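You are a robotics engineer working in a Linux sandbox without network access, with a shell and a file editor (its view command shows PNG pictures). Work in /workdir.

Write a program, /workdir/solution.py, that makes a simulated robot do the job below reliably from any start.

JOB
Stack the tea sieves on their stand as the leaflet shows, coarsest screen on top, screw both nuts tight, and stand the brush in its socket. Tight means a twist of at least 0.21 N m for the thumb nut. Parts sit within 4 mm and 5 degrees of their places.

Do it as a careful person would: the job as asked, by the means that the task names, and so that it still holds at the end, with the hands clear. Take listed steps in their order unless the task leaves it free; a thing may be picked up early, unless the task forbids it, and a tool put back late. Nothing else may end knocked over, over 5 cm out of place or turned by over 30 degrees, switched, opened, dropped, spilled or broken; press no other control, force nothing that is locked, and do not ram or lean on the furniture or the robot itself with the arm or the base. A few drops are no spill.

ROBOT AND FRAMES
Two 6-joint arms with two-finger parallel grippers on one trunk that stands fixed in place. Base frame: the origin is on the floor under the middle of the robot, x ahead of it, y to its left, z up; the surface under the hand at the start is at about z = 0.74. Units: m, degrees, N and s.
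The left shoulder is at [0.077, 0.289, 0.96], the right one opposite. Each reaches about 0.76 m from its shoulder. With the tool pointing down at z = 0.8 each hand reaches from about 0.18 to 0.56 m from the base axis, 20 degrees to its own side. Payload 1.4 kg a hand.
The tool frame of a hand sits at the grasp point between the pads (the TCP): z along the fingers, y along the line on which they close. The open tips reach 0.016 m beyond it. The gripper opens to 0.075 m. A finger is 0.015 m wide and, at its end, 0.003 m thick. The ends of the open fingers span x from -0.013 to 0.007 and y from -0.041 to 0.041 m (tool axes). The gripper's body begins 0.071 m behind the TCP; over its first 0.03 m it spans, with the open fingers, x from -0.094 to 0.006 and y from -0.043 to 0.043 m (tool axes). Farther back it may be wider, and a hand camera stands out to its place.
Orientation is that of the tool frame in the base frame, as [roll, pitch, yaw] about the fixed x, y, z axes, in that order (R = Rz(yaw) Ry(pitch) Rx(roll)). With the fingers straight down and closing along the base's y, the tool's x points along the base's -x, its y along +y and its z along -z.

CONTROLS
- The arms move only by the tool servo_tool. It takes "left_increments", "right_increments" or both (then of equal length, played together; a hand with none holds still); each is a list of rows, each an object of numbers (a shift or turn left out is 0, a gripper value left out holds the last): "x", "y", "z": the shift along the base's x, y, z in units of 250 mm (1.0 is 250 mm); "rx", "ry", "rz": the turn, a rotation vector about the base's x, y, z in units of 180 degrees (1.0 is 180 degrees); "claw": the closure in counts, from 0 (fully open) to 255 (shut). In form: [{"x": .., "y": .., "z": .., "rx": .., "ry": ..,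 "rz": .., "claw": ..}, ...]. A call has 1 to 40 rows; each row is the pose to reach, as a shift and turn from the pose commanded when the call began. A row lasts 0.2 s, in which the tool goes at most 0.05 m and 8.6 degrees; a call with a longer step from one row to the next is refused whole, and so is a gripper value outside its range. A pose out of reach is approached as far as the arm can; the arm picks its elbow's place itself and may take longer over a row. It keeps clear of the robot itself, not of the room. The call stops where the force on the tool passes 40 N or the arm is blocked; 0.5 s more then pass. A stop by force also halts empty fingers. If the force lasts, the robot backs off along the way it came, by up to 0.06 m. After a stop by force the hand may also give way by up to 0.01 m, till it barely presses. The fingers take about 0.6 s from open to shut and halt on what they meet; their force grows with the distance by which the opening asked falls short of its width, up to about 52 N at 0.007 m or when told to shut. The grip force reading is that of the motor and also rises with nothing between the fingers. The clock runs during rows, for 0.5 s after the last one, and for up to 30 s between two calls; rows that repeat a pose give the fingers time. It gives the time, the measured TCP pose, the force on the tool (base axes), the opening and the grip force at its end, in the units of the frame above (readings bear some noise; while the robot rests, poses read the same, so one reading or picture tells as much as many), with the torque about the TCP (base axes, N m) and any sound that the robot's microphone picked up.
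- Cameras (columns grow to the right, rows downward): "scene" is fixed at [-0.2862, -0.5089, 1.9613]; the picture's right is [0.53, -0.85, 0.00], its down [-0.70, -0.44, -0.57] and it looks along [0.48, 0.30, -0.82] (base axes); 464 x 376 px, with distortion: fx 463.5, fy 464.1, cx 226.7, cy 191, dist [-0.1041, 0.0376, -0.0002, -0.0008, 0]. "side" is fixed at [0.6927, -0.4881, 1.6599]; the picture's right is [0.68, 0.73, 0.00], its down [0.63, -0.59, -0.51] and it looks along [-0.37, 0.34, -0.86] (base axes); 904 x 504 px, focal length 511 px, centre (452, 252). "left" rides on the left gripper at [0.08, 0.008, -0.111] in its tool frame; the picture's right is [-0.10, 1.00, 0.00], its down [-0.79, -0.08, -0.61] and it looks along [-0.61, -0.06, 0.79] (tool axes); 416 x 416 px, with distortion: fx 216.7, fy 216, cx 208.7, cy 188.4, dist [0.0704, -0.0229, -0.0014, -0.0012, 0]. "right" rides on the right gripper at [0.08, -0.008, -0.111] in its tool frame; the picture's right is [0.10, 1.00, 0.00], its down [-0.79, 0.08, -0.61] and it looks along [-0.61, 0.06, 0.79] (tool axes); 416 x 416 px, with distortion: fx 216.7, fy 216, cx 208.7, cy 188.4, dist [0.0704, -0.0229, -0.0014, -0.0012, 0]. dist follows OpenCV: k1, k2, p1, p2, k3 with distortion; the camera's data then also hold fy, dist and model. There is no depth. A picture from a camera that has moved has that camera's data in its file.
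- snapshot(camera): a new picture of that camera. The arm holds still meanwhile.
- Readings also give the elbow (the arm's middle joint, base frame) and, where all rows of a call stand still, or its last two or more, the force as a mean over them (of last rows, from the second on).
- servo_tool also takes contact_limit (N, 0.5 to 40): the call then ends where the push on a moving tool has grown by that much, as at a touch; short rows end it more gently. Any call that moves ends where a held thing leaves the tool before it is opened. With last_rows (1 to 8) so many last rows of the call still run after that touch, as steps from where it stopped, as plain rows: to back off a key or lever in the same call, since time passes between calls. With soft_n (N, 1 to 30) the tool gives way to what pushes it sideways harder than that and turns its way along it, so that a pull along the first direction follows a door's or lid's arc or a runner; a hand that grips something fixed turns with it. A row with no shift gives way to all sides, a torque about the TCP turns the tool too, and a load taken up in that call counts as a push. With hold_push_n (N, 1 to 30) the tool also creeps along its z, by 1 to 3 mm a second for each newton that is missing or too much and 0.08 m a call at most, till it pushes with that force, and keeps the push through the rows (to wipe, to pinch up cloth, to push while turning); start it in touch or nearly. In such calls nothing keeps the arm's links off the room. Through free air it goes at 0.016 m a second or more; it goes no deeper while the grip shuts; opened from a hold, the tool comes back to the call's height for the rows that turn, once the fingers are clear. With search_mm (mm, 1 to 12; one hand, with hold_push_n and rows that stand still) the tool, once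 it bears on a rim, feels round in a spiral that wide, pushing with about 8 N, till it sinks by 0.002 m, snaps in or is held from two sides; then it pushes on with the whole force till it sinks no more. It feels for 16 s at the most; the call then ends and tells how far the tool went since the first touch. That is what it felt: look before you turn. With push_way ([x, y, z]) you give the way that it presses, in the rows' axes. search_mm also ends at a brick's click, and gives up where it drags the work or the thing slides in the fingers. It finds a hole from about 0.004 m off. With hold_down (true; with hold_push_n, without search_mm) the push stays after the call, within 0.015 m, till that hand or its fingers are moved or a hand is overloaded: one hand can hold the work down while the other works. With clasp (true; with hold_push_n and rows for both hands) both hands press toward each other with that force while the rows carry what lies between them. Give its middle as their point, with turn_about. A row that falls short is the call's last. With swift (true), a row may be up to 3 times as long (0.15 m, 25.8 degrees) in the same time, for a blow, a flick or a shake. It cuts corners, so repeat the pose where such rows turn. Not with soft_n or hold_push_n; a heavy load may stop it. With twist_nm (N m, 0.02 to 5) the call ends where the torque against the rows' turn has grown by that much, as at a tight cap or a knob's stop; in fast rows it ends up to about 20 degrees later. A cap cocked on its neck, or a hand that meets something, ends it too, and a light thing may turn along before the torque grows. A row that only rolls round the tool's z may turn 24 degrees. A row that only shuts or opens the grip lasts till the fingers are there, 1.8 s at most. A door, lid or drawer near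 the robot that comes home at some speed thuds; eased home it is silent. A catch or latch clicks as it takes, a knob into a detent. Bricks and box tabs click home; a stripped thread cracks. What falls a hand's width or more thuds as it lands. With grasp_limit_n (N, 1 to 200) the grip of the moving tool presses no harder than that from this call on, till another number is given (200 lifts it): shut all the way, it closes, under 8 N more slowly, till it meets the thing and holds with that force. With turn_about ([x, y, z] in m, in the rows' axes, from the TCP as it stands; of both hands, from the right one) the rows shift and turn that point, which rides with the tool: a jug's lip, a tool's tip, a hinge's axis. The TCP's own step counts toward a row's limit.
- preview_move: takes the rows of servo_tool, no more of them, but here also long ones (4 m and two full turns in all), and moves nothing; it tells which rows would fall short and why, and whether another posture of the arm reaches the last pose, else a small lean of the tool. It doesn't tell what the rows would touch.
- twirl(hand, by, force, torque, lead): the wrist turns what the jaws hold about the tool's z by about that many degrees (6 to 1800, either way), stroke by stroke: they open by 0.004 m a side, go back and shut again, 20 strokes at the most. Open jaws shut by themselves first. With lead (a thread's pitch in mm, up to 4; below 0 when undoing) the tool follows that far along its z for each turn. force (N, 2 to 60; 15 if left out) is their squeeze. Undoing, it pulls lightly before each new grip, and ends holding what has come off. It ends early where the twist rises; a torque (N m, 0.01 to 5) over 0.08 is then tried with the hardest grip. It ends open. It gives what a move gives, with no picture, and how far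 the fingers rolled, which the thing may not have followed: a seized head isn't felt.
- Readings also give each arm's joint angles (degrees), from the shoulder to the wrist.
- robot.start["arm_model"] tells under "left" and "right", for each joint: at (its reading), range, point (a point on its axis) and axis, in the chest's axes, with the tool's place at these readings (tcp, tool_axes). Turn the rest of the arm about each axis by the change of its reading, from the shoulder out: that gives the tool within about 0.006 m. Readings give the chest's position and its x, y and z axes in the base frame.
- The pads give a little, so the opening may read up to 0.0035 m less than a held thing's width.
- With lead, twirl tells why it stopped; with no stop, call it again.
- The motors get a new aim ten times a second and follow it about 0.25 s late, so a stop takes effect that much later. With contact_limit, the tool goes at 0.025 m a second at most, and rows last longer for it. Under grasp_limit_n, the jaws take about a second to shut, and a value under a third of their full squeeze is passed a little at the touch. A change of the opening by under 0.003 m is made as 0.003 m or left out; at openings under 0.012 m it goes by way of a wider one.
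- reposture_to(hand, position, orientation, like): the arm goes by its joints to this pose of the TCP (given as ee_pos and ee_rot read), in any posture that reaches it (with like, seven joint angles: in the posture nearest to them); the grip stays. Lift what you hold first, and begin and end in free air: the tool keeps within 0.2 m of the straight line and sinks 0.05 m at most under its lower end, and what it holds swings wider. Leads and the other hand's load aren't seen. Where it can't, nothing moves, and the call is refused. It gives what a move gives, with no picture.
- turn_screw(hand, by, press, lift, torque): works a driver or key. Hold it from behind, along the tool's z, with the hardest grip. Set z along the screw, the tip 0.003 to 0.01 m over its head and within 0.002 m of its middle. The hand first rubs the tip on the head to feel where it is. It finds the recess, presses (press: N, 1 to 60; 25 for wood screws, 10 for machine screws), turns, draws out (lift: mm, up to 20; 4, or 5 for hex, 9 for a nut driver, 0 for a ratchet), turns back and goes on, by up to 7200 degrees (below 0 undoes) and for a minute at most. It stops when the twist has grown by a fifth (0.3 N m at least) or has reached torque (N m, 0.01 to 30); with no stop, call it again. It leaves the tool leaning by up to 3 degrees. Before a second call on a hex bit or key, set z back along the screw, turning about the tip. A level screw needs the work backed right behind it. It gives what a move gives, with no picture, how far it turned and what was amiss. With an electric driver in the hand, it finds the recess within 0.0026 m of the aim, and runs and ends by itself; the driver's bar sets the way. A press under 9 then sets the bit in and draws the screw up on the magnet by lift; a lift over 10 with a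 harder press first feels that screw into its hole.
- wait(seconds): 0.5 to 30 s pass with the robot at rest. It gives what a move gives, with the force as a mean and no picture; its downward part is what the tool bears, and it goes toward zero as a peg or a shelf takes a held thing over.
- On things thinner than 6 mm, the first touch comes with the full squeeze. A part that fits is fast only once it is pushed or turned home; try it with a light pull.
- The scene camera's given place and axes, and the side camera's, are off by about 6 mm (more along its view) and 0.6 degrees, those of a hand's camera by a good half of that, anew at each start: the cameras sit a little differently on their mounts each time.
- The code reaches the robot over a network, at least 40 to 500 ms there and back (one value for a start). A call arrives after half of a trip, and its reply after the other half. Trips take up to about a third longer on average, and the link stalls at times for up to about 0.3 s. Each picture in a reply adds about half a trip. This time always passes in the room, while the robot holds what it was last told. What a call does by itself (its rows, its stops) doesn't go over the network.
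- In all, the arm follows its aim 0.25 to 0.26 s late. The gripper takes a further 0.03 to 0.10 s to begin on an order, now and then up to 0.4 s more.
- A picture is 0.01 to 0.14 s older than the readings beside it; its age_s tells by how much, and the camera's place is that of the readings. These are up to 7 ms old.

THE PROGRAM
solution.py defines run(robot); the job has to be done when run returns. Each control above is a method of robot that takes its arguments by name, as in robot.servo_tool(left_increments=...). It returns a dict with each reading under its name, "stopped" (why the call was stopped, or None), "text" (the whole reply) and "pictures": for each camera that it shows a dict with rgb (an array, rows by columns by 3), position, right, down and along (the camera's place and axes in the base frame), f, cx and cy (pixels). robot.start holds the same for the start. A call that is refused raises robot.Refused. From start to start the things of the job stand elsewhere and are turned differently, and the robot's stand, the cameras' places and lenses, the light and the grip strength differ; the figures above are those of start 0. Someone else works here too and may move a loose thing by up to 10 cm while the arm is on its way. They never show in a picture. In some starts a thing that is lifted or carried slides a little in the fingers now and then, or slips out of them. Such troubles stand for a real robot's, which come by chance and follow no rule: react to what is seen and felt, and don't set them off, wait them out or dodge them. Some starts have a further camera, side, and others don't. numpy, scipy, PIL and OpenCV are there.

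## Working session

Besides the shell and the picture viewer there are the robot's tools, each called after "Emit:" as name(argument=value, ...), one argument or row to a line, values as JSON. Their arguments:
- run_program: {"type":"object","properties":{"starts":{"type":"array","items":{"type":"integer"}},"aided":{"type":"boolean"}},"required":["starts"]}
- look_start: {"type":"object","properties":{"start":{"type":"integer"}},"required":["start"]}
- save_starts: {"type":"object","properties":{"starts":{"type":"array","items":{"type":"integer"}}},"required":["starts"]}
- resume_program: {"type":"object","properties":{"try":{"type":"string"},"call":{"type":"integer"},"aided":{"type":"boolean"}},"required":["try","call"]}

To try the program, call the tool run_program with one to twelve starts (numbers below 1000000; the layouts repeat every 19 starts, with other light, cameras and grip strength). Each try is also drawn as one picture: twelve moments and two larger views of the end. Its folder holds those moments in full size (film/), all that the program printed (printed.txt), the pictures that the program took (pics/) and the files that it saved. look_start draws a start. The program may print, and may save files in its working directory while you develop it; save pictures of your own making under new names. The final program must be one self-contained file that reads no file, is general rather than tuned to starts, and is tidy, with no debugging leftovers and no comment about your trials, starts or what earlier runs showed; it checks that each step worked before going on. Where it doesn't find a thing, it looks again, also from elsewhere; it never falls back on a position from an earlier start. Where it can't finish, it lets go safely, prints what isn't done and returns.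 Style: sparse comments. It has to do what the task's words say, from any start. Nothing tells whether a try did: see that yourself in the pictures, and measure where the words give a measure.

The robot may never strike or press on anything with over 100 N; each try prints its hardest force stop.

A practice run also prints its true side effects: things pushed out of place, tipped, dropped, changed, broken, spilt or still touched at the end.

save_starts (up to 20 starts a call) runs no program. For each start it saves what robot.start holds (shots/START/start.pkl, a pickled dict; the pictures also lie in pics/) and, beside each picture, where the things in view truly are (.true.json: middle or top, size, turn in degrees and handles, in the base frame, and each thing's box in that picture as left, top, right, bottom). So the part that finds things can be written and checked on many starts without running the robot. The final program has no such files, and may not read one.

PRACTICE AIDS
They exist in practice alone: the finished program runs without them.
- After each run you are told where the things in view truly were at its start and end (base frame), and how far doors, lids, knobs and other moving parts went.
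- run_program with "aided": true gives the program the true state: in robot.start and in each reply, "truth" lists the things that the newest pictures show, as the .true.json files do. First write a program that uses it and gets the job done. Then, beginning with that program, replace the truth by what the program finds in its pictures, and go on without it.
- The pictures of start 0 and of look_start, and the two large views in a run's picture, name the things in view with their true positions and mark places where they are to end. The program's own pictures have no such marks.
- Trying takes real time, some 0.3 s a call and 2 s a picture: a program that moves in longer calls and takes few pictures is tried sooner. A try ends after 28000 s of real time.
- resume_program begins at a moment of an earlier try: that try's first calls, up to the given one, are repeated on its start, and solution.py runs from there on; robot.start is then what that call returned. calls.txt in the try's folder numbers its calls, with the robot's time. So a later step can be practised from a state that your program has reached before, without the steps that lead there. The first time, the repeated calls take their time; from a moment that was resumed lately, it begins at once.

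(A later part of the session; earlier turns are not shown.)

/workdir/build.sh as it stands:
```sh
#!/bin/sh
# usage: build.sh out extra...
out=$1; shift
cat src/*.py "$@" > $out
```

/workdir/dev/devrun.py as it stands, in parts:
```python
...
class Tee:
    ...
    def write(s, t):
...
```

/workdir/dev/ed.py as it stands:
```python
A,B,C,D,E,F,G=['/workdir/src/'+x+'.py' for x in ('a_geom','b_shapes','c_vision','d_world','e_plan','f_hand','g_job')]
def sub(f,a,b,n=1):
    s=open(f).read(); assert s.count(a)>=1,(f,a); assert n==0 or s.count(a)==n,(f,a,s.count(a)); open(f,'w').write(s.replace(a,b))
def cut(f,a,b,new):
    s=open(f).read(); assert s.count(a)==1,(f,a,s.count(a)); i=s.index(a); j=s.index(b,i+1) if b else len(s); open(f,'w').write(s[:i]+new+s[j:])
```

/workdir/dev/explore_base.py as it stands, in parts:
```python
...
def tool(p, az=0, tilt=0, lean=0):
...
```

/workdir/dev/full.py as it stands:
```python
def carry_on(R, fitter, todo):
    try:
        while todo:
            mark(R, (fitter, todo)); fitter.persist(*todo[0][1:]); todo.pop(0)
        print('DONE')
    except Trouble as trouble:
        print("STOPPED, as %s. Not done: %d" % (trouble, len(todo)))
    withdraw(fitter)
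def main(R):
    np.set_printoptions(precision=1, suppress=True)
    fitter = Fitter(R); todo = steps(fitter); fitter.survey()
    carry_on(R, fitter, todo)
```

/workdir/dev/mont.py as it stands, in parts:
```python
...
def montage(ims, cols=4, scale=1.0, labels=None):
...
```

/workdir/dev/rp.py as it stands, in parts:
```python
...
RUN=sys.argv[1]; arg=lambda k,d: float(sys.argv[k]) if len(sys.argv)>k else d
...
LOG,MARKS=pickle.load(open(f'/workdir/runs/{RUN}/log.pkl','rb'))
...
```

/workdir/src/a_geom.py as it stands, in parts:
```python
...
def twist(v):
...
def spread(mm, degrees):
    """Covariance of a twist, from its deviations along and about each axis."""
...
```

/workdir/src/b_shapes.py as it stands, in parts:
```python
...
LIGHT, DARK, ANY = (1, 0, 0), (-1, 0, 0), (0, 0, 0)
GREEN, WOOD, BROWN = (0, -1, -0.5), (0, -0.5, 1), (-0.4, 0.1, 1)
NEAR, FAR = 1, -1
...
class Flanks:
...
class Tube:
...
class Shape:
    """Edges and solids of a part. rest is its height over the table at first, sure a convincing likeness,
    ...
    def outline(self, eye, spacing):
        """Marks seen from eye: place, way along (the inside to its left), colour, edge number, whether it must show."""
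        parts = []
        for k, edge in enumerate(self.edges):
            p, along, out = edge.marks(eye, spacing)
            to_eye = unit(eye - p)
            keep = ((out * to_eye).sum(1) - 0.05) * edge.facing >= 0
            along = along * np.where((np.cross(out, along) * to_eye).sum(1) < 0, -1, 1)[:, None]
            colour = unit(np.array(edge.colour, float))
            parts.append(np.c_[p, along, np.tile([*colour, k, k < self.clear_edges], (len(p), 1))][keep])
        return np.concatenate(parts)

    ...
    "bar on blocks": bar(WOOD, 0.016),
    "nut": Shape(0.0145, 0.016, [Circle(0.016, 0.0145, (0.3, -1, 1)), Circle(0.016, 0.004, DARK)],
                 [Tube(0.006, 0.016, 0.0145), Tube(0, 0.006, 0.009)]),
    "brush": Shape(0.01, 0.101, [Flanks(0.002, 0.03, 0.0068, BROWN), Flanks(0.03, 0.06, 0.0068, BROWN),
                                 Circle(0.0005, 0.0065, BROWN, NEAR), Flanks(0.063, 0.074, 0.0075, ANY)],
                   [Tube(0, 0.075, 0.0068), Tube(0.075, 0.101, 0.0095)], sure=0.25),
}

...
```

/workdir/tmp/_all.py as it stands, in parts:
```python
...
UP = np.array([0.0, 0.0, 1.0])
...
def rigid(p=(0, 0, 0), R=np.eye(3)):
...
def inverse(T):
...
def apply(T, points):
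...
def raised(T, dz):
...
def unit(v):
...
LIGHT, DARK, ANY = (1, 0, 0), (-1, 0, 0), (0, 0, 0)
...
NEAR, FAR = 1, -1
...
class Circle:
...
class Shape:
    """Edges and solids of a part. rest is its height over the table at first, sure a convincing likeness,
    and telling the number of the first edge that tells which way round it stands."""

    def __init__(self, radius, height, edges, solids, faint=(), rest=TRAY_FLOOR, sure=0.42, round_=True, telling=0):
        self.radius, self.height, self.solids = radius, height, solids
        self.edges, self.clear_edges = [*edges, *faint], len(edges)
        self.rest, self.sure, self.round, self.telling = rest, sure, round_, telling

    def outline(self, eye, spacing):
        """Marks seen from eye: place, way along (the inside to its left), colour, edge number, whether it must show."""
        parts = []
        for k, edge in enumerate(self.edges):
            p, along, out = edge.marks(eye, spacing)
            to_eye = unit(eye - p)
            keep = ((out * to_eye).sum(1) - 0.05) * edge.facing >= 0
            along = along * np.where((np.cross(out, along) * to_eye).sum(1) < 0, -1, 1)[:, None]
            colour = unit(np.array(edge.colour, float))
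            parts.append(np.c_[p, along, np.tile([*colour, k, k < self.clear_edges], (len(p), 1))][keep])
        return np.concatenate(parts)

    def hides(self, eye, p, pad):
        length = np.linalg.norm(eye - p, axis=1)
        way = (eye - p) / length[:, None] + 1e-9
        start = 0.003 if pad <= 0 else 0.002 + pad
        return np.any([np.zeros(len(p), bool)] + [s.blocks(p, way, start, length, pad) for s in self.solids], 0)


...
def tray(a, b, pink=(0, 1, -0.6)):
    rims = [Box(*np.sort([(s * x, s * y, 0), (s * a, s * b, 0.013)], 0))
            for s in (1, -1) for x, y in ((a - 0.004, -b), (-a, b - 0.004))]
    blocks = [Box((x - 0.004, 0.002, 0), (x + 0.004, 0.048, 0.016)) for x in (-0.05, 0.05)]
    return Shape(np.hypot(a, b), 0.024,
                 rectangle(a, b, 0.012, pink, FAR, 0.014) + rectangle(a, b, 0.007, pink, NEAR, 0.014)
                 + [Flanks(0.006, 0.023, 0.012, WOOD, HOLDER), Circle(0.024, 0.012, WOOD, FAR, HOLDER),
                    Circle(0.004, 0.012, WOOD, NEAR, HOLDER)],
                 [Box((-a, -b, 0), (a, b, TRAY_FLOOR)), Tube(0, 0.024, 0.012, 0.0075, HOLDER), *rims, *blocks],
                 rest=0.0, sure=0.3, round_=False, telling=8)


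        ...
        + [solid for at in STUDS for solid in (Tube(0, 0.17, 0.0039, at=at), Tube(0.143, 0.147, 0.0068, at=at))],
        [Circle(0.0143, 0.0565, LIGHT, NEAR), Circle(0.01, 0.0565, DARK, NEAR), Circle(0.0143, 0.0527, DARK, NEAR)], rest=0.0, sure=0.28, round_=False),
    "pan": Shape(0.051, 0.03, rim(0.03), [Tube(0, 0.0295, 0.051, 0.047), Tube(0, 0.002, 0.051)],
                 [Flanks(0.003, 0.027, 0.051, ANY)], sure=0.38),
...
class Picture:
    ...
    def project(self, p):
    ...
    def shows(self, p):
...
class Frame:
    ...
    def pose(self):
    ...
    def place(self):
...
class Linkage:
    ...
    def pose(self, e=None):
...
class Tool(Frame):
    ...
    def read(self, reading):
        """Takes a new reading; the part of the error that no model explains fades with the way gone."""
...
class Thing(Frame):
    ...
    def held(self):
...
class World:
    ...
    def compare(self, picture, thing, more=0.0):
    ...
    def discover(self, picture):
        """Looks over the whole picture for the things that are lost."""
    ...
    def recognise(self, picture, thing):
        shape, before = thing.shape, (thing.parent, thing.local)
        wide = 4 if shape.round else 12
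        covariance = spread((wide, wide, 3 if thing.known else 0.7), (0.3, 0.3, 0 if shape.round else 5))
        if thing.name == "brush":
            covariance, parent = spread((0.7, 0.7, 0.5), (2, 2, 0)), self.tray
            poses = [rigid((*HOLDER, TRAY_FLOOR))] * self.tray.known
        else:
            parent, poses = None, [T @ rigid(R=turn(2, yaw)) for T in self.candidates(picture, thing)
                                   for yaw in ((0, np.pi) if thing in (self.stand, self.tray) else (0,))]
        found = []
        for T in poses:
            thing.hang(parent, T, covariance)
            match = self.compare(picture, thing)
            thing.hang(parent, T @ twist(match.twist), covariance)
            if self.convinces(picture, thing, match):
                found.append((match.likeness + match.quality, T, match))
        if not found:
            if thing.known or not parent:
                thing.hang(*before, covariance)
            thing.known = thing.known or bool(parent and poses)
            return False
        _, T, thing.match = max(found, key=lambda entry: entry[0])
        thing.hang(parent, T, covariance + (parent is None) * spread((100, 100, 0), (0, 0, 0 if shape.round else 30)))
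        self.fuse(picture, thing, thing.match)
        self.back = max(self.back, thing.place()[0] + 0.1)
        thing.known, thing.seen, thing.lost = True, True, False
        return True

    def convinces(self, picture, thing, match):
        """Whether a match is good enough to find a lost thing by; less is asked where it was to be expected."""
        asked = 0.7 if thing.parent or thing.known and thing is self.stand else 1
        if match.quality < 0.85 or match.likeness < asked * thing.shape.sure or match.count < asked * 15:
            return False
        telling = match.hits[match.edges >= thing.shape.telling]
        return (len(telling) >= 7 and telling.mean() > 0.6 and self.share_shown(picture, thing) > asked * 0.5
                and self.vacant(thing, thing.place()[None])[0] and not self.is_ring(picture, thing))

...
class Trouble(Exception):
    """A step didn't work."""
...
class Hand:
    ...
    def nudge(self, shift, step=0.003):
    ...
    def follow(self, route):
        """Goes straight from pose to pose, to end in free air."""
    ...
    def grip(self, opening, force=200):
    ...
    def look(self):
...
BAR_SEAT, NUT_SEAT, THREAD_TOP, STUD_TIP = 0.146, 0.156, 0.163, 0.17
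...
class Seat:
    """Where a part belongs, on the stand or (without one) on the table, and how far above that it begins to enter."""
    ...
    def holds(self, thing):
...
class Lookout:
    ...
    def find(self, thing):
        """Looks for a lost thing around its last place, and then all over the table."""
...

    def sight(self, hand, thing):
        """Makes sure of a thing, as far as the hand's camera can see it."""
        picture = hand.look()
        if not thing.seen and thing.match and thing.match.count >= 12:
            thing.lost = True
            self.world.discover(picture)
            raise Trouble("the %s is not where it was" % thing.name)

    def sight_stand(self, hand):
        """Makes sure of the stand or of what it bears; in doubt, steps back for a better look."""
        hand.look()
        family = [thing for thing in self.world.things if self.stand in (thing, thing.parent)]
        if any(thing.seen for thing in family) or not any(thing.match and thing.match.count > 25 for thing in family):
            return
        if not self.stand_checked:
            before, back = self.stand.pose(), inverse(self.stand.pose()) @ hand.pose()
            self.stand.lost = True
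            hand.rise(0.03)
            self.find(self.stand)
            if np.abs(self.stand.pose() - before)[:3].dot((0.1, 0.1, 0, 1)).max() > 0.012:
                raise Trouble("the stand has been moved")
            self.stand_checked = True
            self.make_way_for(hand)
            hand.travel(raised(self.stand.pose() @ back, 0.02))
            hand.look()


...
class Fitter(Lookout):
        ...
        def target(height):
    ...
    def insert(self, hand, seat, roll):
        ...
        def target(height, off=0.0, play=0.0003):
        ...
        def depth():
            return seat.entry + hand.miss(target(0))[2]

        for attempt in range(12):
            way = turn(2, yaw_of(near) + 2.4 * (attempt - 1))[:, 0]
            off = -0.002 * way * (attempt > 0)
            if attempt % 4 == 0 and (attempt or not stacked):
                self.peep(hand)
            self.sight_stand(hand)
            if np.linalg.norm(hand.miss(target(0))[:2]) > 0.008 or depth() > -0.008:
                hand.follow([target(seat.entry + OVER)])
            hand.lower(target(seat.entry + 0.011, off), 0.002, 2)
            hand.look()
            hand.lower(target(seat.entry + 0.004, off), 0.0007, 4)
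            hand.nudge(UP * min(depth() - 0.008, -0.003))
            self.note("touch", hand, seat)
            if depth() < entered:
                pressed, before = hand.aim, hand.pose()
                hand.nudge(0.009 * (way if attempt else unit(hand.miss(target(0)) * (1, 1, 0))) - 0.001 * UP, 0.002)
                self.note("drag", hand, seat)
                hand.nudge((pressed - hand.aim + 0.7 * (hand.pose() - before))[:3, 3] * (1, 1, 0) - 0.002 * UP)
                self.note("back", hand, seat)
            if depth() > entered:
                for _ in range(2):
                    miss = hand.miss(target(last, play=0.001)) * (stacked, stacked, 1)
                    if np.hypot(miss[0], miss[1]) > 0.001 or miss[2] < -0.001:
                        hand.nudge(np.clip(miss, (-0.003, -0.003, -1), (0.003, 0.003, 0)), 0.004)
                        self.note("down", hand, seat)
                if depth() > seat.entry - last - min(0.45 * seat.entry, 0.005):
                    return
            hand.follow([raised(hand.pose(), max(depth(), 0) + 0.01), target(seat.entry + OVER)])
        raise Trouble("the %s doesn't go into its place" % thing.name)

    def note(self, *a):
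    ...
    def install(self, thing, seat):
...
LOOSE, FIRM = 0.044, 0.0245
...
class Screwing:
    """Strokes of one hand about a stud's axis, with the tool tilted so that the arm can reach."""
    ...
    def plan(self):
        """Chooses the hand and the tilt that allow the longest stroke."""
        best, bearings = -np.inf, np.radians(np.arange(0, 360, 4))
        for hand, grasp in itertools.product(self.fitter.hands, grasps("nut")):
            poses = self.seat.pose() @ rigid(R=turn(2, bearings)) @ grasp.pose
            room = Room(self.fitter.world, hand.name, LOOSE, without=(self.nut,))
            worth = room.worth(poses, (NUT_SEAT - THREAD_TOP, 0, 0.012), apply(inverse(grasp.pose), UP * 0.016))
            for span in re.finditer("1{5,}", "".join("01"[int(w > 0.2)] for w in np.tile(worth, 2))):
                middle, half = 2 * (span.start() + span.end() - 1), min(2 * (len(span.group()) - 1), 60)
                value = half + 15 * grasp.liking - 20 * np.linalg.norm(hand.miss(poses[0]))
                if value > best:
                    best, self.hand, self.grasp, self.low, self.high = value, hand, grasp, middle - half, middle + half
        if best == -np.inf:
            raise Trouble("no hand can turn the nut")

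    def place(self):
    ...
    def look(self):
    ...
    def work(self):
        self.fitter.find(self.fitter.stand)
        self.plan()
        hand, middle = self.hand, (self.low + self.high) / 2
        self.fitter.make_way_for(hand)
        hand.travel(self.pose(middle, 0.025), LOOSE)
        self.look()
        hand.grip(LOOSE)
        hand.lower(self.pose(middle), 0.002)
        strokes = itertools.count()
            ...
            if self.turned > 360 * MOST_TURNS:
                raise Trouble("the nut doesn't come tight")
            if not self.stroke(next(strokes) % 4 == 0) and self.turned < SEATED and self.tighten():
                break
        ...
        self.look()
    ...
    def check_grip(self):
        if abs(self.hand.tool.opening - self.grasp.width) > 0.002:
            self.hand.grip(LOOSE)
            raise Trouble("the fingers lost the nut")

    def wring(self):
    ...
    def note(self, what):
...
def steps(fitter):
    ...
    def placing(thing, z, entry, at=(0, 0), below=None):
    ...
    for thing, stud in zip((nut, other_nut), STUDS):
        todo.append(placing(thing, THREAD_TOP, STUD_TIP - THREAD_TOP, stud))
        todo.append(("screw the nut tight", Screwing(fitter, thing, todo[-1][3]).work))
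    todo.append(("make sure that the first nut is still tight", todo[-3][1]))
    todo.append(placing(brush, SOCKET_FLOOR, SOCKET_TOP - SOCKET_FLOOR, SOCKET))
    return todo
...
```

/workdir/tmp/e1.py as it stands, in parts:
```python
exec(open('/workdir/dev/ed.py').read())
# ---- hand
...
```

```bash
cd /workdir; cat > tmp/e2.py <<'E'
exec(open('/workdir/dev/ed.py').read())
sub(G,'value = half + 15 * grasp.liking - 20','value = half + 15 * grasp.liking - 25 * grasp.liking ** 2 - 20')
# which way round
sub(B,'and telling the number of the first edge that tells which way round it stands."""','and telling the numbers of the edges that tell which way round it stands."""')
sub(B,'round_=True, telling=0):','round_=True, telling=range(99)):')
sub(B,'round_=False, telling=8)','round_=False, telling=range(8, 11))')
sub(B,'''Circle(0.0143, 0.0527, DARK, NEAR)], rest=0.0, sure=0.28, round_=False),''','''Circle(0.0143, 0.0527, DARK, NEAR)],
        rest=0.0, sure=0.28, round_=False, telling=range(9, 12)),''')
sub(D,'''                                   for yaw in ((0, np.pi) if thing in (self.stand, self.tray) else (0,))]
''','''                                   for yaw in ((0, np.pi) if thing in (self.stand, self.tray) else (0,))]
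            if thing.known and thing in (self.stand, self.tray):
                poses = [T for T in poses if T[:3, 0] @ thing.pose()[:3, 0] > 0]
''')
sub(D,'''        telling = match.hits[match.edges >= thing.shape.telling]
''','''        telling = match.hits[np.isin(match.edges, thing.shape.telling) | thing.known]
''')
# second looks
cut(G,'    def sight(self','        if not self.stand_checked','''    def sight(self, hand, thing):
        """Makes sure of a thing, as far as the hand's camera can see it."""
        for _ in range(2):
            picture = hand.look()
            if thing.seen or not thing.match or thing.match.count < 12:
                return
        thing.lost = True
        self.world.discover(picture)
        raise Trouble("the %s is not where it was" % thing.name)

    def sight_stand(self, hand):
        """Makes sure of the stand or of what it bears; in doubt, steps back for a better look."""
        family = [thing for thing in self.world.things if self.stand in (thing, thing.parent)]
        for _ in range(2):
            hand.look()
            if any(thing.seen for thing in family) or not any(thing.match and thing.match.count > 25 for thing in family):
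                return
''')
# insert: never go on beside the seat
cut(G,'''            hand.nudge(UP * min(depth() - 0.008, -0.003))''','''            hand.follow([raised(hand.pose(), max''','''            if aside() > 0.0025 + 0.002 * (attempt > 0):
                continue
            hand.nudge(UP * min(depth() - 0.008, -0.003))
            self.note("touch", hand, seat)
            if depth() < entered:
                pressed, before = hand.aim, hand.pose()
                hand.nudge(0.009 * (way if attempt else unit(hand.miss(target(0)) * (1, 1, 0))) - 0.001 * UP, 0.002)
                self.note("drag", hand, seat)
                hand.nudge((pressed - hand.aim + 0.7 * (hand.pose() - before))[:3, 3] * (1, 1, 0) - 0.002 * UP)
                self.note("back", hand, seat)
            if depth() > entered:
                for _ in range(2):
                    miss = hand.miss(target(last, play=0.001)) * (stacked, stacked, 1)
                    if np.hypot(miss[0], miss[1]) > 0.001 or miss[2] < -0.001:
                        hand.nudge(np.clip(miss, (-0.003, -0.003, -1), (0.003, 0.003, 0)), 0.004)
                        self.note("down", hand, seat)
                if depth() > seat.entry - last - min(0.45 * seat.entry, 0.005) and aside() < 0.005:
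                    return
''')
sub(G,'''            return seat.entry + hand.miss(target(0))[2]
''','''            return seat.entry + hand.miss(target(0))[2]

        def aside():
            return np.linalg.norm(hand.miss(target(0))[:2])
''')
sub(G,'if np.linalg.norm(hand.miss(target(0))[:2]) > 0.008 or depth() > -0.008:','if aside() > 0.008 or depth() > -0.008:')
sub(G,'''        self.fitter.find(self.fitter.stand)
        self.plan()
''','''        if not self.seat.holds(self.nut):
            self.fitter.find(self.nut)
            self.turned *= self.seat.holds(self.nut)
        self.fitter.install(self.nut, self.seat)
        self.plan()
''')
sub(G,'''            self.hand.grip(LOOSE)
            raise Trouble("the fingers lost the nut")''','''            self.hand.grip(LOOSE)
            self.nut.lost = True
            raise Trouble("the fingers lost the nut")''')
sub(G,'''                raise Trouble("the nut doesn't come tight")''','''                self.turned = 0.0
                raise Trouble("the nut doesn't come tight")''')
sub(G,'''        todo.append(placing(thing, THREAD_TOP, STUD_TIP - THREAD_TOP, stud))
        todo.append(("screw the nut tight", Screwing(fitter, thing, todo[-1][3]).work))
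    todo.append(("make sure that the first nut is still tight", todo[-3][1]))
''','''        seat = Seat(stand, rigid((*stud, THREAD_TOP)), STUD_TIP - THREAD_TOP)
        todo.append(("put a nut on and screw it tight", Screwing(fitter, thing, seat).work))
    todo.append(("make sure that the first nut is still tight", todo[-2][1]))
''')
E
python tmp/e2.py; export OMP_NUM_THREADS=1; cat dev/t10.py; ls tmp/keep_* | head -30; V=1 NOPIC=1 python dev/rp.py 019_start56 255 330 2>&1 | cut -c1-200 | tail -42
```

```text
"""t10.py RUN...: survey on logged pictures with the present code."""
exec(open('/workdir/dev/lib.py').read())
IM=[];LB=[]
for run in sys.argv[1:]:
    L=pickle.load(open(f'runs/{run}/log.pkl','rb')); L,M=L if isinstance(L,tuple) else (L,{}); w=World(L[0][2]); t0=time.time()
    end=min(M) if M else 99
    tr=truths([t for t in L[0][2]['truth'] if 'yaw' in t]); out=[]
    for k,e in enumerate(L[:max(end,12)+1]):
        if e[0]!='snapshot': continue
        h=e[1]['camera']; shot=e[2]['pictures'][h]; pic=w.picture(h,shot); w.track(pic); before=[t for t in w.things if not t.known]; w.discover(pic)
        out+=[f"{k}:{t.name}({t.match.quality:.2f},{t.match.likeness:.2f})" for t in before if t.known and (t is w.tray or t.name=="brush")]
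        out+=[f"{k}:{t.name}!{t.match.quality:.2f}" for t in w.things if t.missed]
        if k in (4,8): IM.append(overlay(w,pic,shot['rgb'],1,rows=262)); LB.append(run[4:]+f' {k}')
    off=w.stand.place()-[T for n,T in tr if n=='stand'][0][:3,3]
    err=[(t.name,min([np.linalg.norm(t.place()-off-T[:3,3]) for n,T in tr if n==t.name]+[9])) for t in w.known()]
    print(run,round(time.time()-t0),'s unknown',[t.name for t in w.things if not t.known],'off',[(n,round(d*1e3)) for n,d in err if d>.009],*out,flush=True)
write('tmp/a.png',montage(IM,4,1,LB))
tmp/keep_018_start19.pkl
tmp/keep_018_start21.pkl
tmp/keep_018_start22.pkl
tmp/keep_018_start24.pkl
tmp/keep_018_start28.pkl
tmp/keep_018_start30.pkl
tmp/keep_018_start35.pkl
tmp/keep_018_start36.pkl
 @ 255 stand:0.17/0.07/1/37! lid:0.49/0.06/3/41! bar:0.99/0.63/4/151 nut:0.00/-0.03/0/29! brush:0.08/-0.03/0/13! tray:0.04/-0.00/0/68!
   @256 over [-1.   0.8 23.9] tilt 0.4 az -90 roll 0
 @ 257 stand:0.76/0.18/2/90 pan:0.30/-0.00/1/20! ring:0.19/-0.51/3/10! bar:0.96/0.55/1/151 nut:1.00/0.53/0/41 nut:1.00/0.52/4/50 tray:0.96/0.37/2/106
 @ 259 stand:0.63/0.16/1/89 pan:0.24/-0.15/0/19! bar:0.96/0.54/0/151 nut:1.00/0.54/2/41 nut:1.00/0.50/0/53 tray:0.96/0.38/1/99
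 @ 263 stand:0.78/0.16/4/82 pan:0.28/0.10/1/21! ring:0.23/-0.23/0/13! lid:0.84/0.49/1/12 bar:0.96/0.59/1/181 nut:0.97/0.53/0/39 nut:1.00/0.53/3/48 tray:0.99/0.44/3/129
@263 bar left [425.  44. 756.] tilt 42 az -90
 @ 265 stand:0.75/0.20/1/86 pan:0.26/-0.15/0/18! ring:0.00/-0.58/0/10! lid:0.79/0.37/1/12 bar:0.95/0.59/1/188 nut:0.95/0.53/1/43 nut:1.00/0.53/2/38 tray:0.97/0.38/1/149
 @ 267 stand:0.62/0.16/1/93 pan:0.09/-0.23/0/18! ring:0.19/0.10/0/10! bar:0.95/0.58/0/210 nut:0.95/0.53/1/44 nut:0.98/0.49/1/48 tray:0.98/0.40/1/149
 @ 271 stand:0.74/0.16/2/90 pan:0.32/-0.13/0/19! ring:0.76/0.34/4/10 ring:0.26/-0.33/1/10! lid:1.00/0.63/0/11 bar:0.85/0.42/1/169 nut:0.94/0.53/1/31 nut:0.98/0.49/0/46 tray:0.93/0.31/1/76
   @271 held 0.0373 0.85 tilt 0.9 ('T', 413, 43, 793, -90.0, 1)
   @272 over [-0.1 -4.9 44.8] tilt 5.7 az -90 roll 6
 @ 274 lid:0.89/0.60/4/63 bar:0.95/0.55/1/169 brush:0.99/0.21/1/18 tray:0.88/0.29/5/52
 @ 276 lid:0.84/0.49/4/36 bar:0.96/0.57/0/168 tray:0.94/0.31/1/36
 @ 278 lid:0.94/0.48/0/30 bar:0.96/0.56/0/167 tray:0.95/0.28/1/40
      @281 touch [-0.3  0.4 18.3] tilt 6.2 0.96 - ('T', 546, 28, 909, -85.0, 6) 0.9
      @282 down [-0.7  0.7  9.4] tilt 6.3 0.96 - ('T', 547, 29, 900, -85.0, 6) -0.5
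      @283 down [-0.9  0.7  7.4] tilt 6.4 0.96 - ('T', 546, 29, 898, -85.0, 6) 1.0
 @ 286 lid:0.82/0.46/2/93 bar:0.96/0.44/1/165 tray:0.92/0.27/0/38
   @286 left True [-0.5  0.2  0.7] tilt 0.3 0.96 - ('T', 547, 29, 891, -85.0, 0)
mark 286
@286 nut right [367.  44. 743.] tilt 30 az 32
 @ 290 stand:0.86/0.23/1/59 pan:0.88/0.38/1/12 ring:0.03/-0.21/0/11! ring:0.16/-0.04/0/12! lid:0.73/0.46/0/11 nut:0.91/0.52/0/44 nut:0.66/0.43/3/38 brush:0.79/0.24/1/34 tray:0.86/0.48/10/171
 @ 292 stand:0.80/0.21/1/55 nut:0.91/0.50/1/46 nut:0.97/0.48/0/30 brush:0.62/0.17/1/32 tray:0.82/0.41/7/156
 @ 296 stand:0.91/0.25/1/44 pan:0.75/0.29/0/16 ring:0.27/-0.18/0/15! ring:0.25/-0.06/1/19! lid:0.57/0.41/0/16! nut:0.84/0.40/1/33 nut:0.90/0.51/1/39 brush:0.75/0.21/1/33 tray:0.84/0.45/4/145
   @296 held 0.0289 0.84 tilt 1.6 ('T', 353, 44, 782, 90.0, 1)
   @297 over [-1.6 -3.8 30. ] tilt 0.3 az 28 roll 0
 @ 299 stand:0.86/0.29/1/102 pan:0.84/0.52/1/17 lid:0.80/0.41/0/48 bar:0.91/0.40/8/127 nut:0.63/0.30/1/32
 @ 301 stand:0.91/0.39/1/92 pan:0.82/0.56/0/16 ring:0.71/0.45/0/17 lid:0.93/0.45/1/67 bar:0.94/0.50/2/128 nut:0.60/0.32/0/32!
 @ 303 stand:0.89/0.35/1/96 pan:0.89/0.53/0/16 ring:0.57/0.38/0/17! lid:0.85/0.45/0/68 bar:0.94/0.44/4/134 nut:0.65/0.31/0/31
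 @ 306 stand:0.88/0.36/2/126 pan:0.90/0.57/0/18 ring:0.70/0.40/0/18 lid:0.89/0.48/2/54 bar:0.93/0.54/14/118 nut:0.69/0.34/0/31
      @311 touch [  3.  -10.5   6.7] tilt 0.7 0.69 0.88 ('T', 543, -55, 918, 79.0, 4) 5.4
      @312 drag [  3.  -12.3  -0. ] tilt 2.3 0.69 0.88 ('T', 541, -55, 912, 75.0, 6) 8.1
      @313 back [  2.6 -11.8  -0.2] tilt 2.1 0.69 0.88 ('T', 541, -55, 912, 75.0, 6) 7.6
 @ 316 stand:0.87/0.35/4/159 pan:0.90/0.51/1/18 ring:0.67/0.38/0/19 ring:0.82/0.39/2/14 lid:0.90/0.43/0/33 bar:0.90/0.43/4/61 nut:0.09/0.02/0/44! tray:0.04/0.13/0/40!
 @ 318 stand:0.10/0.03/0/79! pan:0.09/0.06/0/14! lid:0.13/0.03/0/58! bar:0.08/-0.07/0/106! nut:0.15/0.07/7/38!
 @ 320 stand:0.79/0.21/1/65 pan:0.94/0.64/0/14 ring:0.67/0.37/1/18 ring:0.77/0.36/1/13 ring:0.93/0.46/1/11 lid:0.92/0.42/1/58 bar:0.89/0.39/2/96 nut:0.10/-0.00/1/39! nut:0.88/0.52/12/24 tray:1.00/0.31
 @ 323 lid:0.68/0.31/1/54 bar:0.96/0.50/11/92 nut:0.09/-0.02/0/38!
   @323 left False [ 1.2 -1.2  0. ] tilt 0.0 0.09! - ('T', 460, -39, 748, -7.0, 0)
Trying again, as the nut doesn't sit right
@323 find nut
 @ 325 lid:0.76/0.35/2/70 bar:0.93/0.50/9/123 nut:0.14/0.08/2/37!
 @ 328 stand:0.83/0.29/2/90 pan:0.94/0.57/0/17 ring:0.69/0.40/1/15 ring:0.85/0.35/1/14 lid:0.96/0.42/1/48 bar:0.86/0.37/6/95 nut:0.11/0.01/3/37! nut:0.95/0.49/4/19 tray:1.00/0.38/1/33
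```

```bash
cd /workdir; export OMP_NUM_THREADS=1; cat > tmp/hk.py <<'E'
CR=[];CL=[]
def HOOK(w,pic,k):
    rgb=LOG[k][2]['pictures'][LOG[k][1]['camera']]['rgb']
    for t in LOG[k][2].get('truth') or []:
        if t['name']=='thumb nut' and t['centre'][2]<.751:
            st=[x for x in LOG[0][2]['truth'] if 'stand' in x['name']][0]
            p=apply(inverse(pic.tool.camera.pose()),np.array(t['centre'])+w.stand.place()-[*st['centre'][:2],.74])
            if pic.shows(p) and np.linalg.norm(p)<.33:
                u,v=pic.project(p); c=cv2.getRectSubPix(rgb,(60,60),(u,v)); CR.append(cv2.resize(c,None,fx=4,fy=4,interpolation=cv2.INTER_CUBIC)); CL.append(k); print(t,file=sys.stderr) if len(CR)==1 else 0
def DONE(): write('/workdir/tmp/b.png',montage(CR[:14],7,1,CL[:14]))
E
HOOK=tmp/hk.py Q=1 NOPIC=1 python dev/rp.py 019_start56 314 2>&1 | cut -c1-300; cp tmp/b.png tmp/b1.png; sed -i "s/t\['centre'\]\[2\]<.751/(t.get('tilt',0)>20 or t['centre'][2]<.7515)/" tmp/hk.py; HOOK=tmp/hk.py Q=1 NOPIC=1 python dev/rp.py 018_start30 200 2>&1 | cut -c1-300; python -c "
import cv2,numpy as np
a,b=cv2.imread('tmp/b1.png'),cv2.imread('tmp/b.png'); w=max(a.shape[1],b.shape[1]); cv2.imwrite('tmp/a.png',np.vstack([np.pad(x,((0,0),(0,w-x.shape[1]),(0,0))) for x in (a,b)]))"
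```

```text
{'name': 'thumb nut', 'centre': [0.46, -0.039, 0.748], 'size': [0.03, 0.03, 0.016], 'yaw': -7.0, 'tilt': 0, 'foot_top_z': [0.74, 0.756]}
{'name': 'thumb nut', 'centre': [0.424, 0.183, 0.752], 'size': [0.03, 0.03, 0.016], 'yaw': 169.0, 'tilt': 180, 'foot_top_z': [0.744, 0.76]}
```

View /workdir/tmp/a.png

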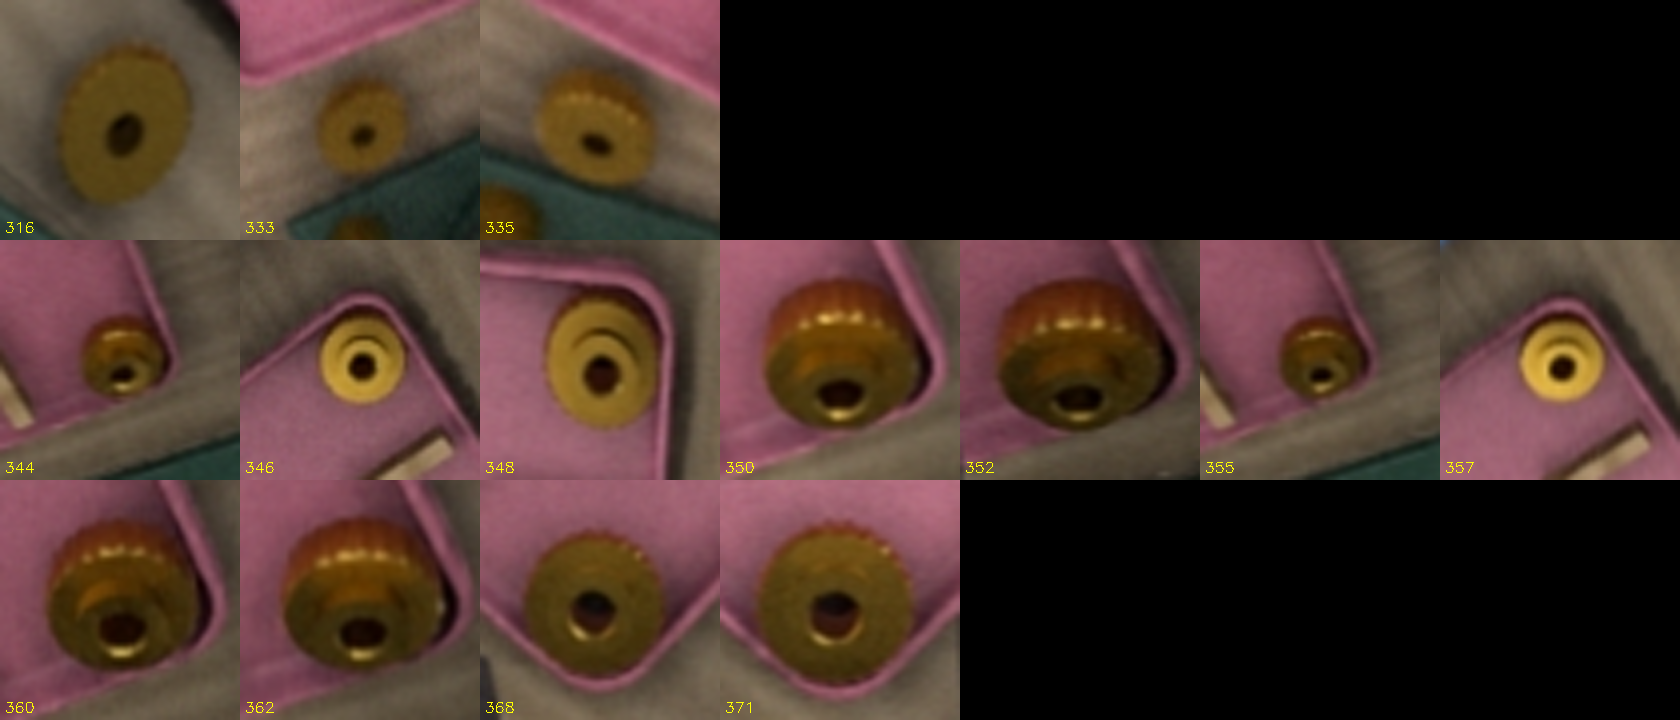

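```bash
cd /workdir; export OMP_NUM_THREADS=1; cat > tmp/e3.py <<'E'
exec(open('/workdir/dev/ed.py').read())
sub(B,'keep = ((out * to_eye).sum(1) - 0.05) * edge.facing >= 0','keep = ((out * to_eye).sum(1) - 0.05) * edge.facing * to_eye[:, 2] >= 0')
sub(B,'GREEN, WOOD, BROWN = (0, -1, -0.5), (0, -0.5, 1), (-0.4, 0.1, 1)','GREEN, WOOD, BROWN, BRASS = (0, -1, -0.5), (0, -0.5, 1), (-0.4, 0.1, 1), (0, -0.3, 1)')
cut(B,'    "nut": Shape','    "brush": Shape','''    "nut": Shape(0.0145, 0.016,
                 [Circle(0.016, 0.0145, BRASS, FAR), Circle(0.006, 0.0145, BRASS, NEAR), Flanks(0.007, 0.015, 0.0145, BRASS),
                  Circle(0.016, 0.004, DARK), Circle(0.0, 0.004, DARK)],
                 [Tube(0.006, 0.016, 0.0145), Tube(0, 0.006, 0.009)],
                 [Circle(0.016, 0.0143, ANY, NEAR), Circle(0.0, 0.009, ANY, NEAR)]),
''')
E
python tmp/e3.py; cat > tmp/hk.py <<'E'
_new={}; exec(open('/workdir/src/a_geom.py').read()+open('/workdir/src/b_shapes.py').read(),_new)
ROWS=[]
def HOOK(w,pic,k):
    tr=[t for t in LOG[k][2].get('truth') or [] if t['name']=='thumb nut']
    for t in w.things:
        if t.name=='nut' and t.match and t.match.count>=12 and not t.lost:
            old=t.shape; out=[]
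            for sh in (old,_new['SHAPES']['nut']):
                t.shape=sh; m=w.compare(pic,t,spread((1.5,1.5,1.5),(1,1,0))); out+=[m.quality,m.likeness,m.count,*(1e3*(t.pose()[:3,:3]@m.twist[:3]))]
            t.shape=old
            ROWS.append((0 if t.held() else 1 if t.parent else 2,*out))
def DONE():
    a=np.array(ROWS)
    for j,n in enumerate(('held','stud','tray')):
        b=a[a[:,0]==j][:,1:]
        if len(b): print(RUN,n,len(b),'old',np.median(b[:,:6],0),np.percentile(b[:,0],15).round(2),'new',np.median(b[:,6:],0),np.percentile(b[:,6],15).round(2),'sd',b[:,3:6].std(0),b[:,9:].std(0),file=sys.stderr)
E
(for s in 39 42 48; do HOOK=tmp/hk.py Q=1 NOPIC=1 python dev/rp.py 019_start$s 150 420; done > tmp/o1.txt 2>&1 &); for s in 51 52 53; do HOOK=tmp/hk.py Q=1 NOPIC=1 python dev/rp.py 019_start$s 150 420; done > tmp/o2.txt 2>&1; sleep 10; cat tmp/o1.txt tmp/o2.txt | cut -c1-220
```

```text
019_start39 held 10 old [ 0.7  0.3 30.5  0.1 -0.1 -0. ] 0.63 new [ 0.9  0.4 32.  -0.1  0.2  0.1] 0.8 sd [0.2 0.1 0.2] [0.6 0.4 0.4]
019_start39 stud 30 old [ 0.7  0.3 47.   0.2  0.1 -0. ] 0.59 new [ 0.9  0.3 53.   0.3  0.3  0. ] 0.85 sd [0.3 0.4 0.3] [0.4 0.5 0.4]
019_start39 tray 27 old [ 1.   0.5 27.  -0.1 -0.1 -0.2] 1.0 new [ 1.   0.5 33.  -0.2 -0.  -0.2] 0.9 sd [0.3 0.2 0.3] [0.2 0.2 0.2]
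019_start42 held 5 old [ 0.7  0.2 31.   0.2  0.2 -0.2] 0.64 new [ 0.9  0.4 33.  -0.4 -0.1  0.2] 0.9 sd [0.1 0.1 0.1] [0.2 0.2 0.2]
019_start42 tray 14 old [ 1.   0.5 42.  -0.3 -0.1 -0.4] 1.0 new [ 1.   0.5 46.  -0.2 -0.1 -0.2] 0.92 sd [0.4 0.3 0.4] [0.3 0.1 0.2]
019_start48 held 10 old [ 0.7  0.3 32.   0.3  0.  -0.2] 0.62 new [ 0.9  0.4 33.   0.1  0.1 -0.2] 0.88 sd [0.1 0.2 0.1] [0.3 0.2 0.2]
019_start48 stud 24 old [ 0.7  0.3 48.   0.1  0.8 -0.5] 0.65 new [ 0.9  0.4 54.   0.2  1.2 -0.7] 0.85 sd [0.2 0.5 0.5] [0.2 0.6 0.5]
019_start48 tray 35 old [ 1.   0.5 25.   0.2  0.1  0.2] 0.88 new [ 1.   0.4 31.   0.1  0.1  0.4] 0.91 sd [0.3 0.2 0.3] [0.3 0.3 0.2]
019_start51 held 10 old [ 0.7  0.3 31.  -0.2  0.2 -0. ] 0.59 new [ 0.9  0.3 32.   0.8  0.1 -0.6] 0.74 sd [0.3 0.3 0.4] [0.7 0.7 0.5]
019_start51 stud 14 old [ 0.7  0.3 46.5  0.1  0.6 -0. ] 0.55 new [ 0.9  0.4 52.5  0.1  0.7 -0.5] 0.78 sd [0.2 0.4 0.4] [0.4 0.5 0.4]
019_start51 tray 20 old [ 1.   0.5 38.5 -0.2 -0.  -0.2] 1.0 new [ 1.   0.5 41.  -0.  -0.  -0.1] 0.91 sd [0.3 0.3 0.4] [0.1 0.2 0.2]
019_start52 held 5 old [ 0.7  0.3 30.  -0.3 -0.1  0.3] 0.62 new [ 0.9  0.4 31.  -0.3 -0.3  0.1] 0.91 sd [0.1 0.2 0.4] [0.2 0.1 0.1]
019_start52 tray 16 old [ 1.   0.5 27.  -0.1  0.1 -0.1] 1.0 new [ 1.   0.5 33.  -0.2  0.2 -0. ] 0.95 sd [0.1 0.1 0.1] [0.1 0.2 0.2]
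019_start53 held 10 old [ 0.7  0.3 31.  -0.1 -0.1  0.1] 0.64 new [ 0.8  0.3 32.5  0.5 -0.2 -0.3] 0.7 sd [0.2 0.1 0.2] [0.3 0.3 0.3]
019_start53 stud 37 old [ 0.6  0.2 45.   0.3  0.   0. ] 0.37 new [ 0.8  0.3 51.   0.3  0.   0.1] 0.69 sd [0.9 0.3 0.8] [0.8 0.6 0.9]
019_start53 tray 18 old [ 1.   0.5 41.5 -0.3 -0.1 -0.1] 0.9 new [ 1.   0.5 43.5 -0.2 -0.  -0.2] 0.93 sd [0.5 0.3 0.2] [0.5 0.2 0.2]
```

```bash
cd /workdir; export OMP_NUM_THREADS=1; ./build.sh solution.py dev/devrun.py dev/spy.py dev/full.py; python -m pyflakes solution.py 2>&1 | head; CODE=solution.py NOPIC=1 python dev/rp.py 019_start39 0 60 2>&1 | tail -8 | cut -c1-200; python dev/t10.py 019_start39 019_start41 019_start44 018_start35 | cut -c1-200
```

```text
python3.13: No module named pyflakes
@10 survey, unknown: []
mark 10
@10 pan left [454. 431. 744.] tilt 22 az 16
DIVERGED at 13 servo_tool snapshot
Traceback (most recent call last):
  File "/workdir/dev/t10.py", line 11, in <module>
    out+=[f"{k}:{t.name}({t.match.quality:.2f},{t.match.likeness:.2f})" for t in before if t.known and (t is w.tray or t.name=="brush")]
                          ^^^^^^^^^^^^^^^
AttributeError: 'NoneType' object has no attribute 'quality'
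```

```bash
cd /workdir; export OMP_NUM_THREADS=1; sed -i 's/if t.known and (t is w.tray or t.name=="brush")/if t.known and t.match and t.name in ("stand","nut")/; /t.missed/d' dev/t10.py; (python dev/t10.py 019_start{39,41,42,44,45,46} 018_start{35,36,22} > tmp/o1.txt 2>&1 &); python dev/t10.py 019_start{48,50,51,52,53,56} 018_start{19,21,24} | cut -c1-200; sleep 4; cut -c1-200 tmp/o1.txt
```

```text
019_start48 9 s unknown [] off [] 2:stand(0.94,0.41) 4:nut(0.97,0.64) 4:nut(0.94,0.63)
019_start50 9 s unknown [] off [] 2:stand(0.92,0.40) 4:nut(0.97,0.58) 4:nut(0.91,0.56)
019_start51 7 s unknown [] off [] 2:stand(0.97,0.41) 4:nut(0.94,0.59) 4:nut(0.88,0.58)
019_start52 9 s unknown [] off [] 2:stand(0.91,0.36) 4:nut(1.00,0.57) 4:nut(0.94,0.56)
019_start53 8 s unknown [] off [] 2:stand(0.92,0.36) 4:nut(1.00,0.54) 4:nut(0.97,0.52)
019_start56 9 s unknown [] off [] 2:stand(0.90,0.36) 4:nut(0.97,0.54) 4:nut(0.94,0.54)
018_start19 8 s unknown [] off [] 2:stand(0.95,0.41) 2:nut(0.90,0.53) 4:nut(0.91,0.51)
018_start21 9 s unknown ['pan'] off [] 2:stand(0.95,0.38) 4:nut(0.96,0.47) 14:nut(0.89,0.55)
018_start24 6 s unknown [] off [] 2:stand(0.96,0.35) 2:nut(0.94,0.58) 2:nut(0.91,0.58)
019_start39 9 s unknown [] off [] 2:stand(0.91,0.36) 4:nut(0.96,0.60) 4:nut(0.91,0.55)
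019_start41 8 s unknown [] off [] 2:stand(0.94,0.38) 2:nut(0.93,0.64) 4:nut(1.00,0.63)
019_start42 9 s unknown [] off [] 2:stand(0.93,0.35) 4:nut(0.97,0.57) 4:nut(0.94,0.55)
019_start44 10 s unknown [] off [] 2:stand(0.91,0.42) 6:nut(1.00,0.69) 6:nut(1.00,0.66)
019_start45 8 s unknown [] off [] 2:stand(0.95,0.39) 6:nut(0.97,0.59) 6:nut(0.88,0.57)
019_start46 11 s unknown [] off [] 2:stand(0.92,0.39) 4:nut(1.00,0.49) 6:nut(0.85,0.55)
018_start35 10 s unknown [] off [] 2:stand(0.93,0.39) 14:nut(0.85,0.48) 18:nut(0.90,0.45)
018_start36 7 s unknown [] off [] 2:stand(0.93,0.38) 2:nut(0.88,0.61) 4:nut(0.97,0.60)
```

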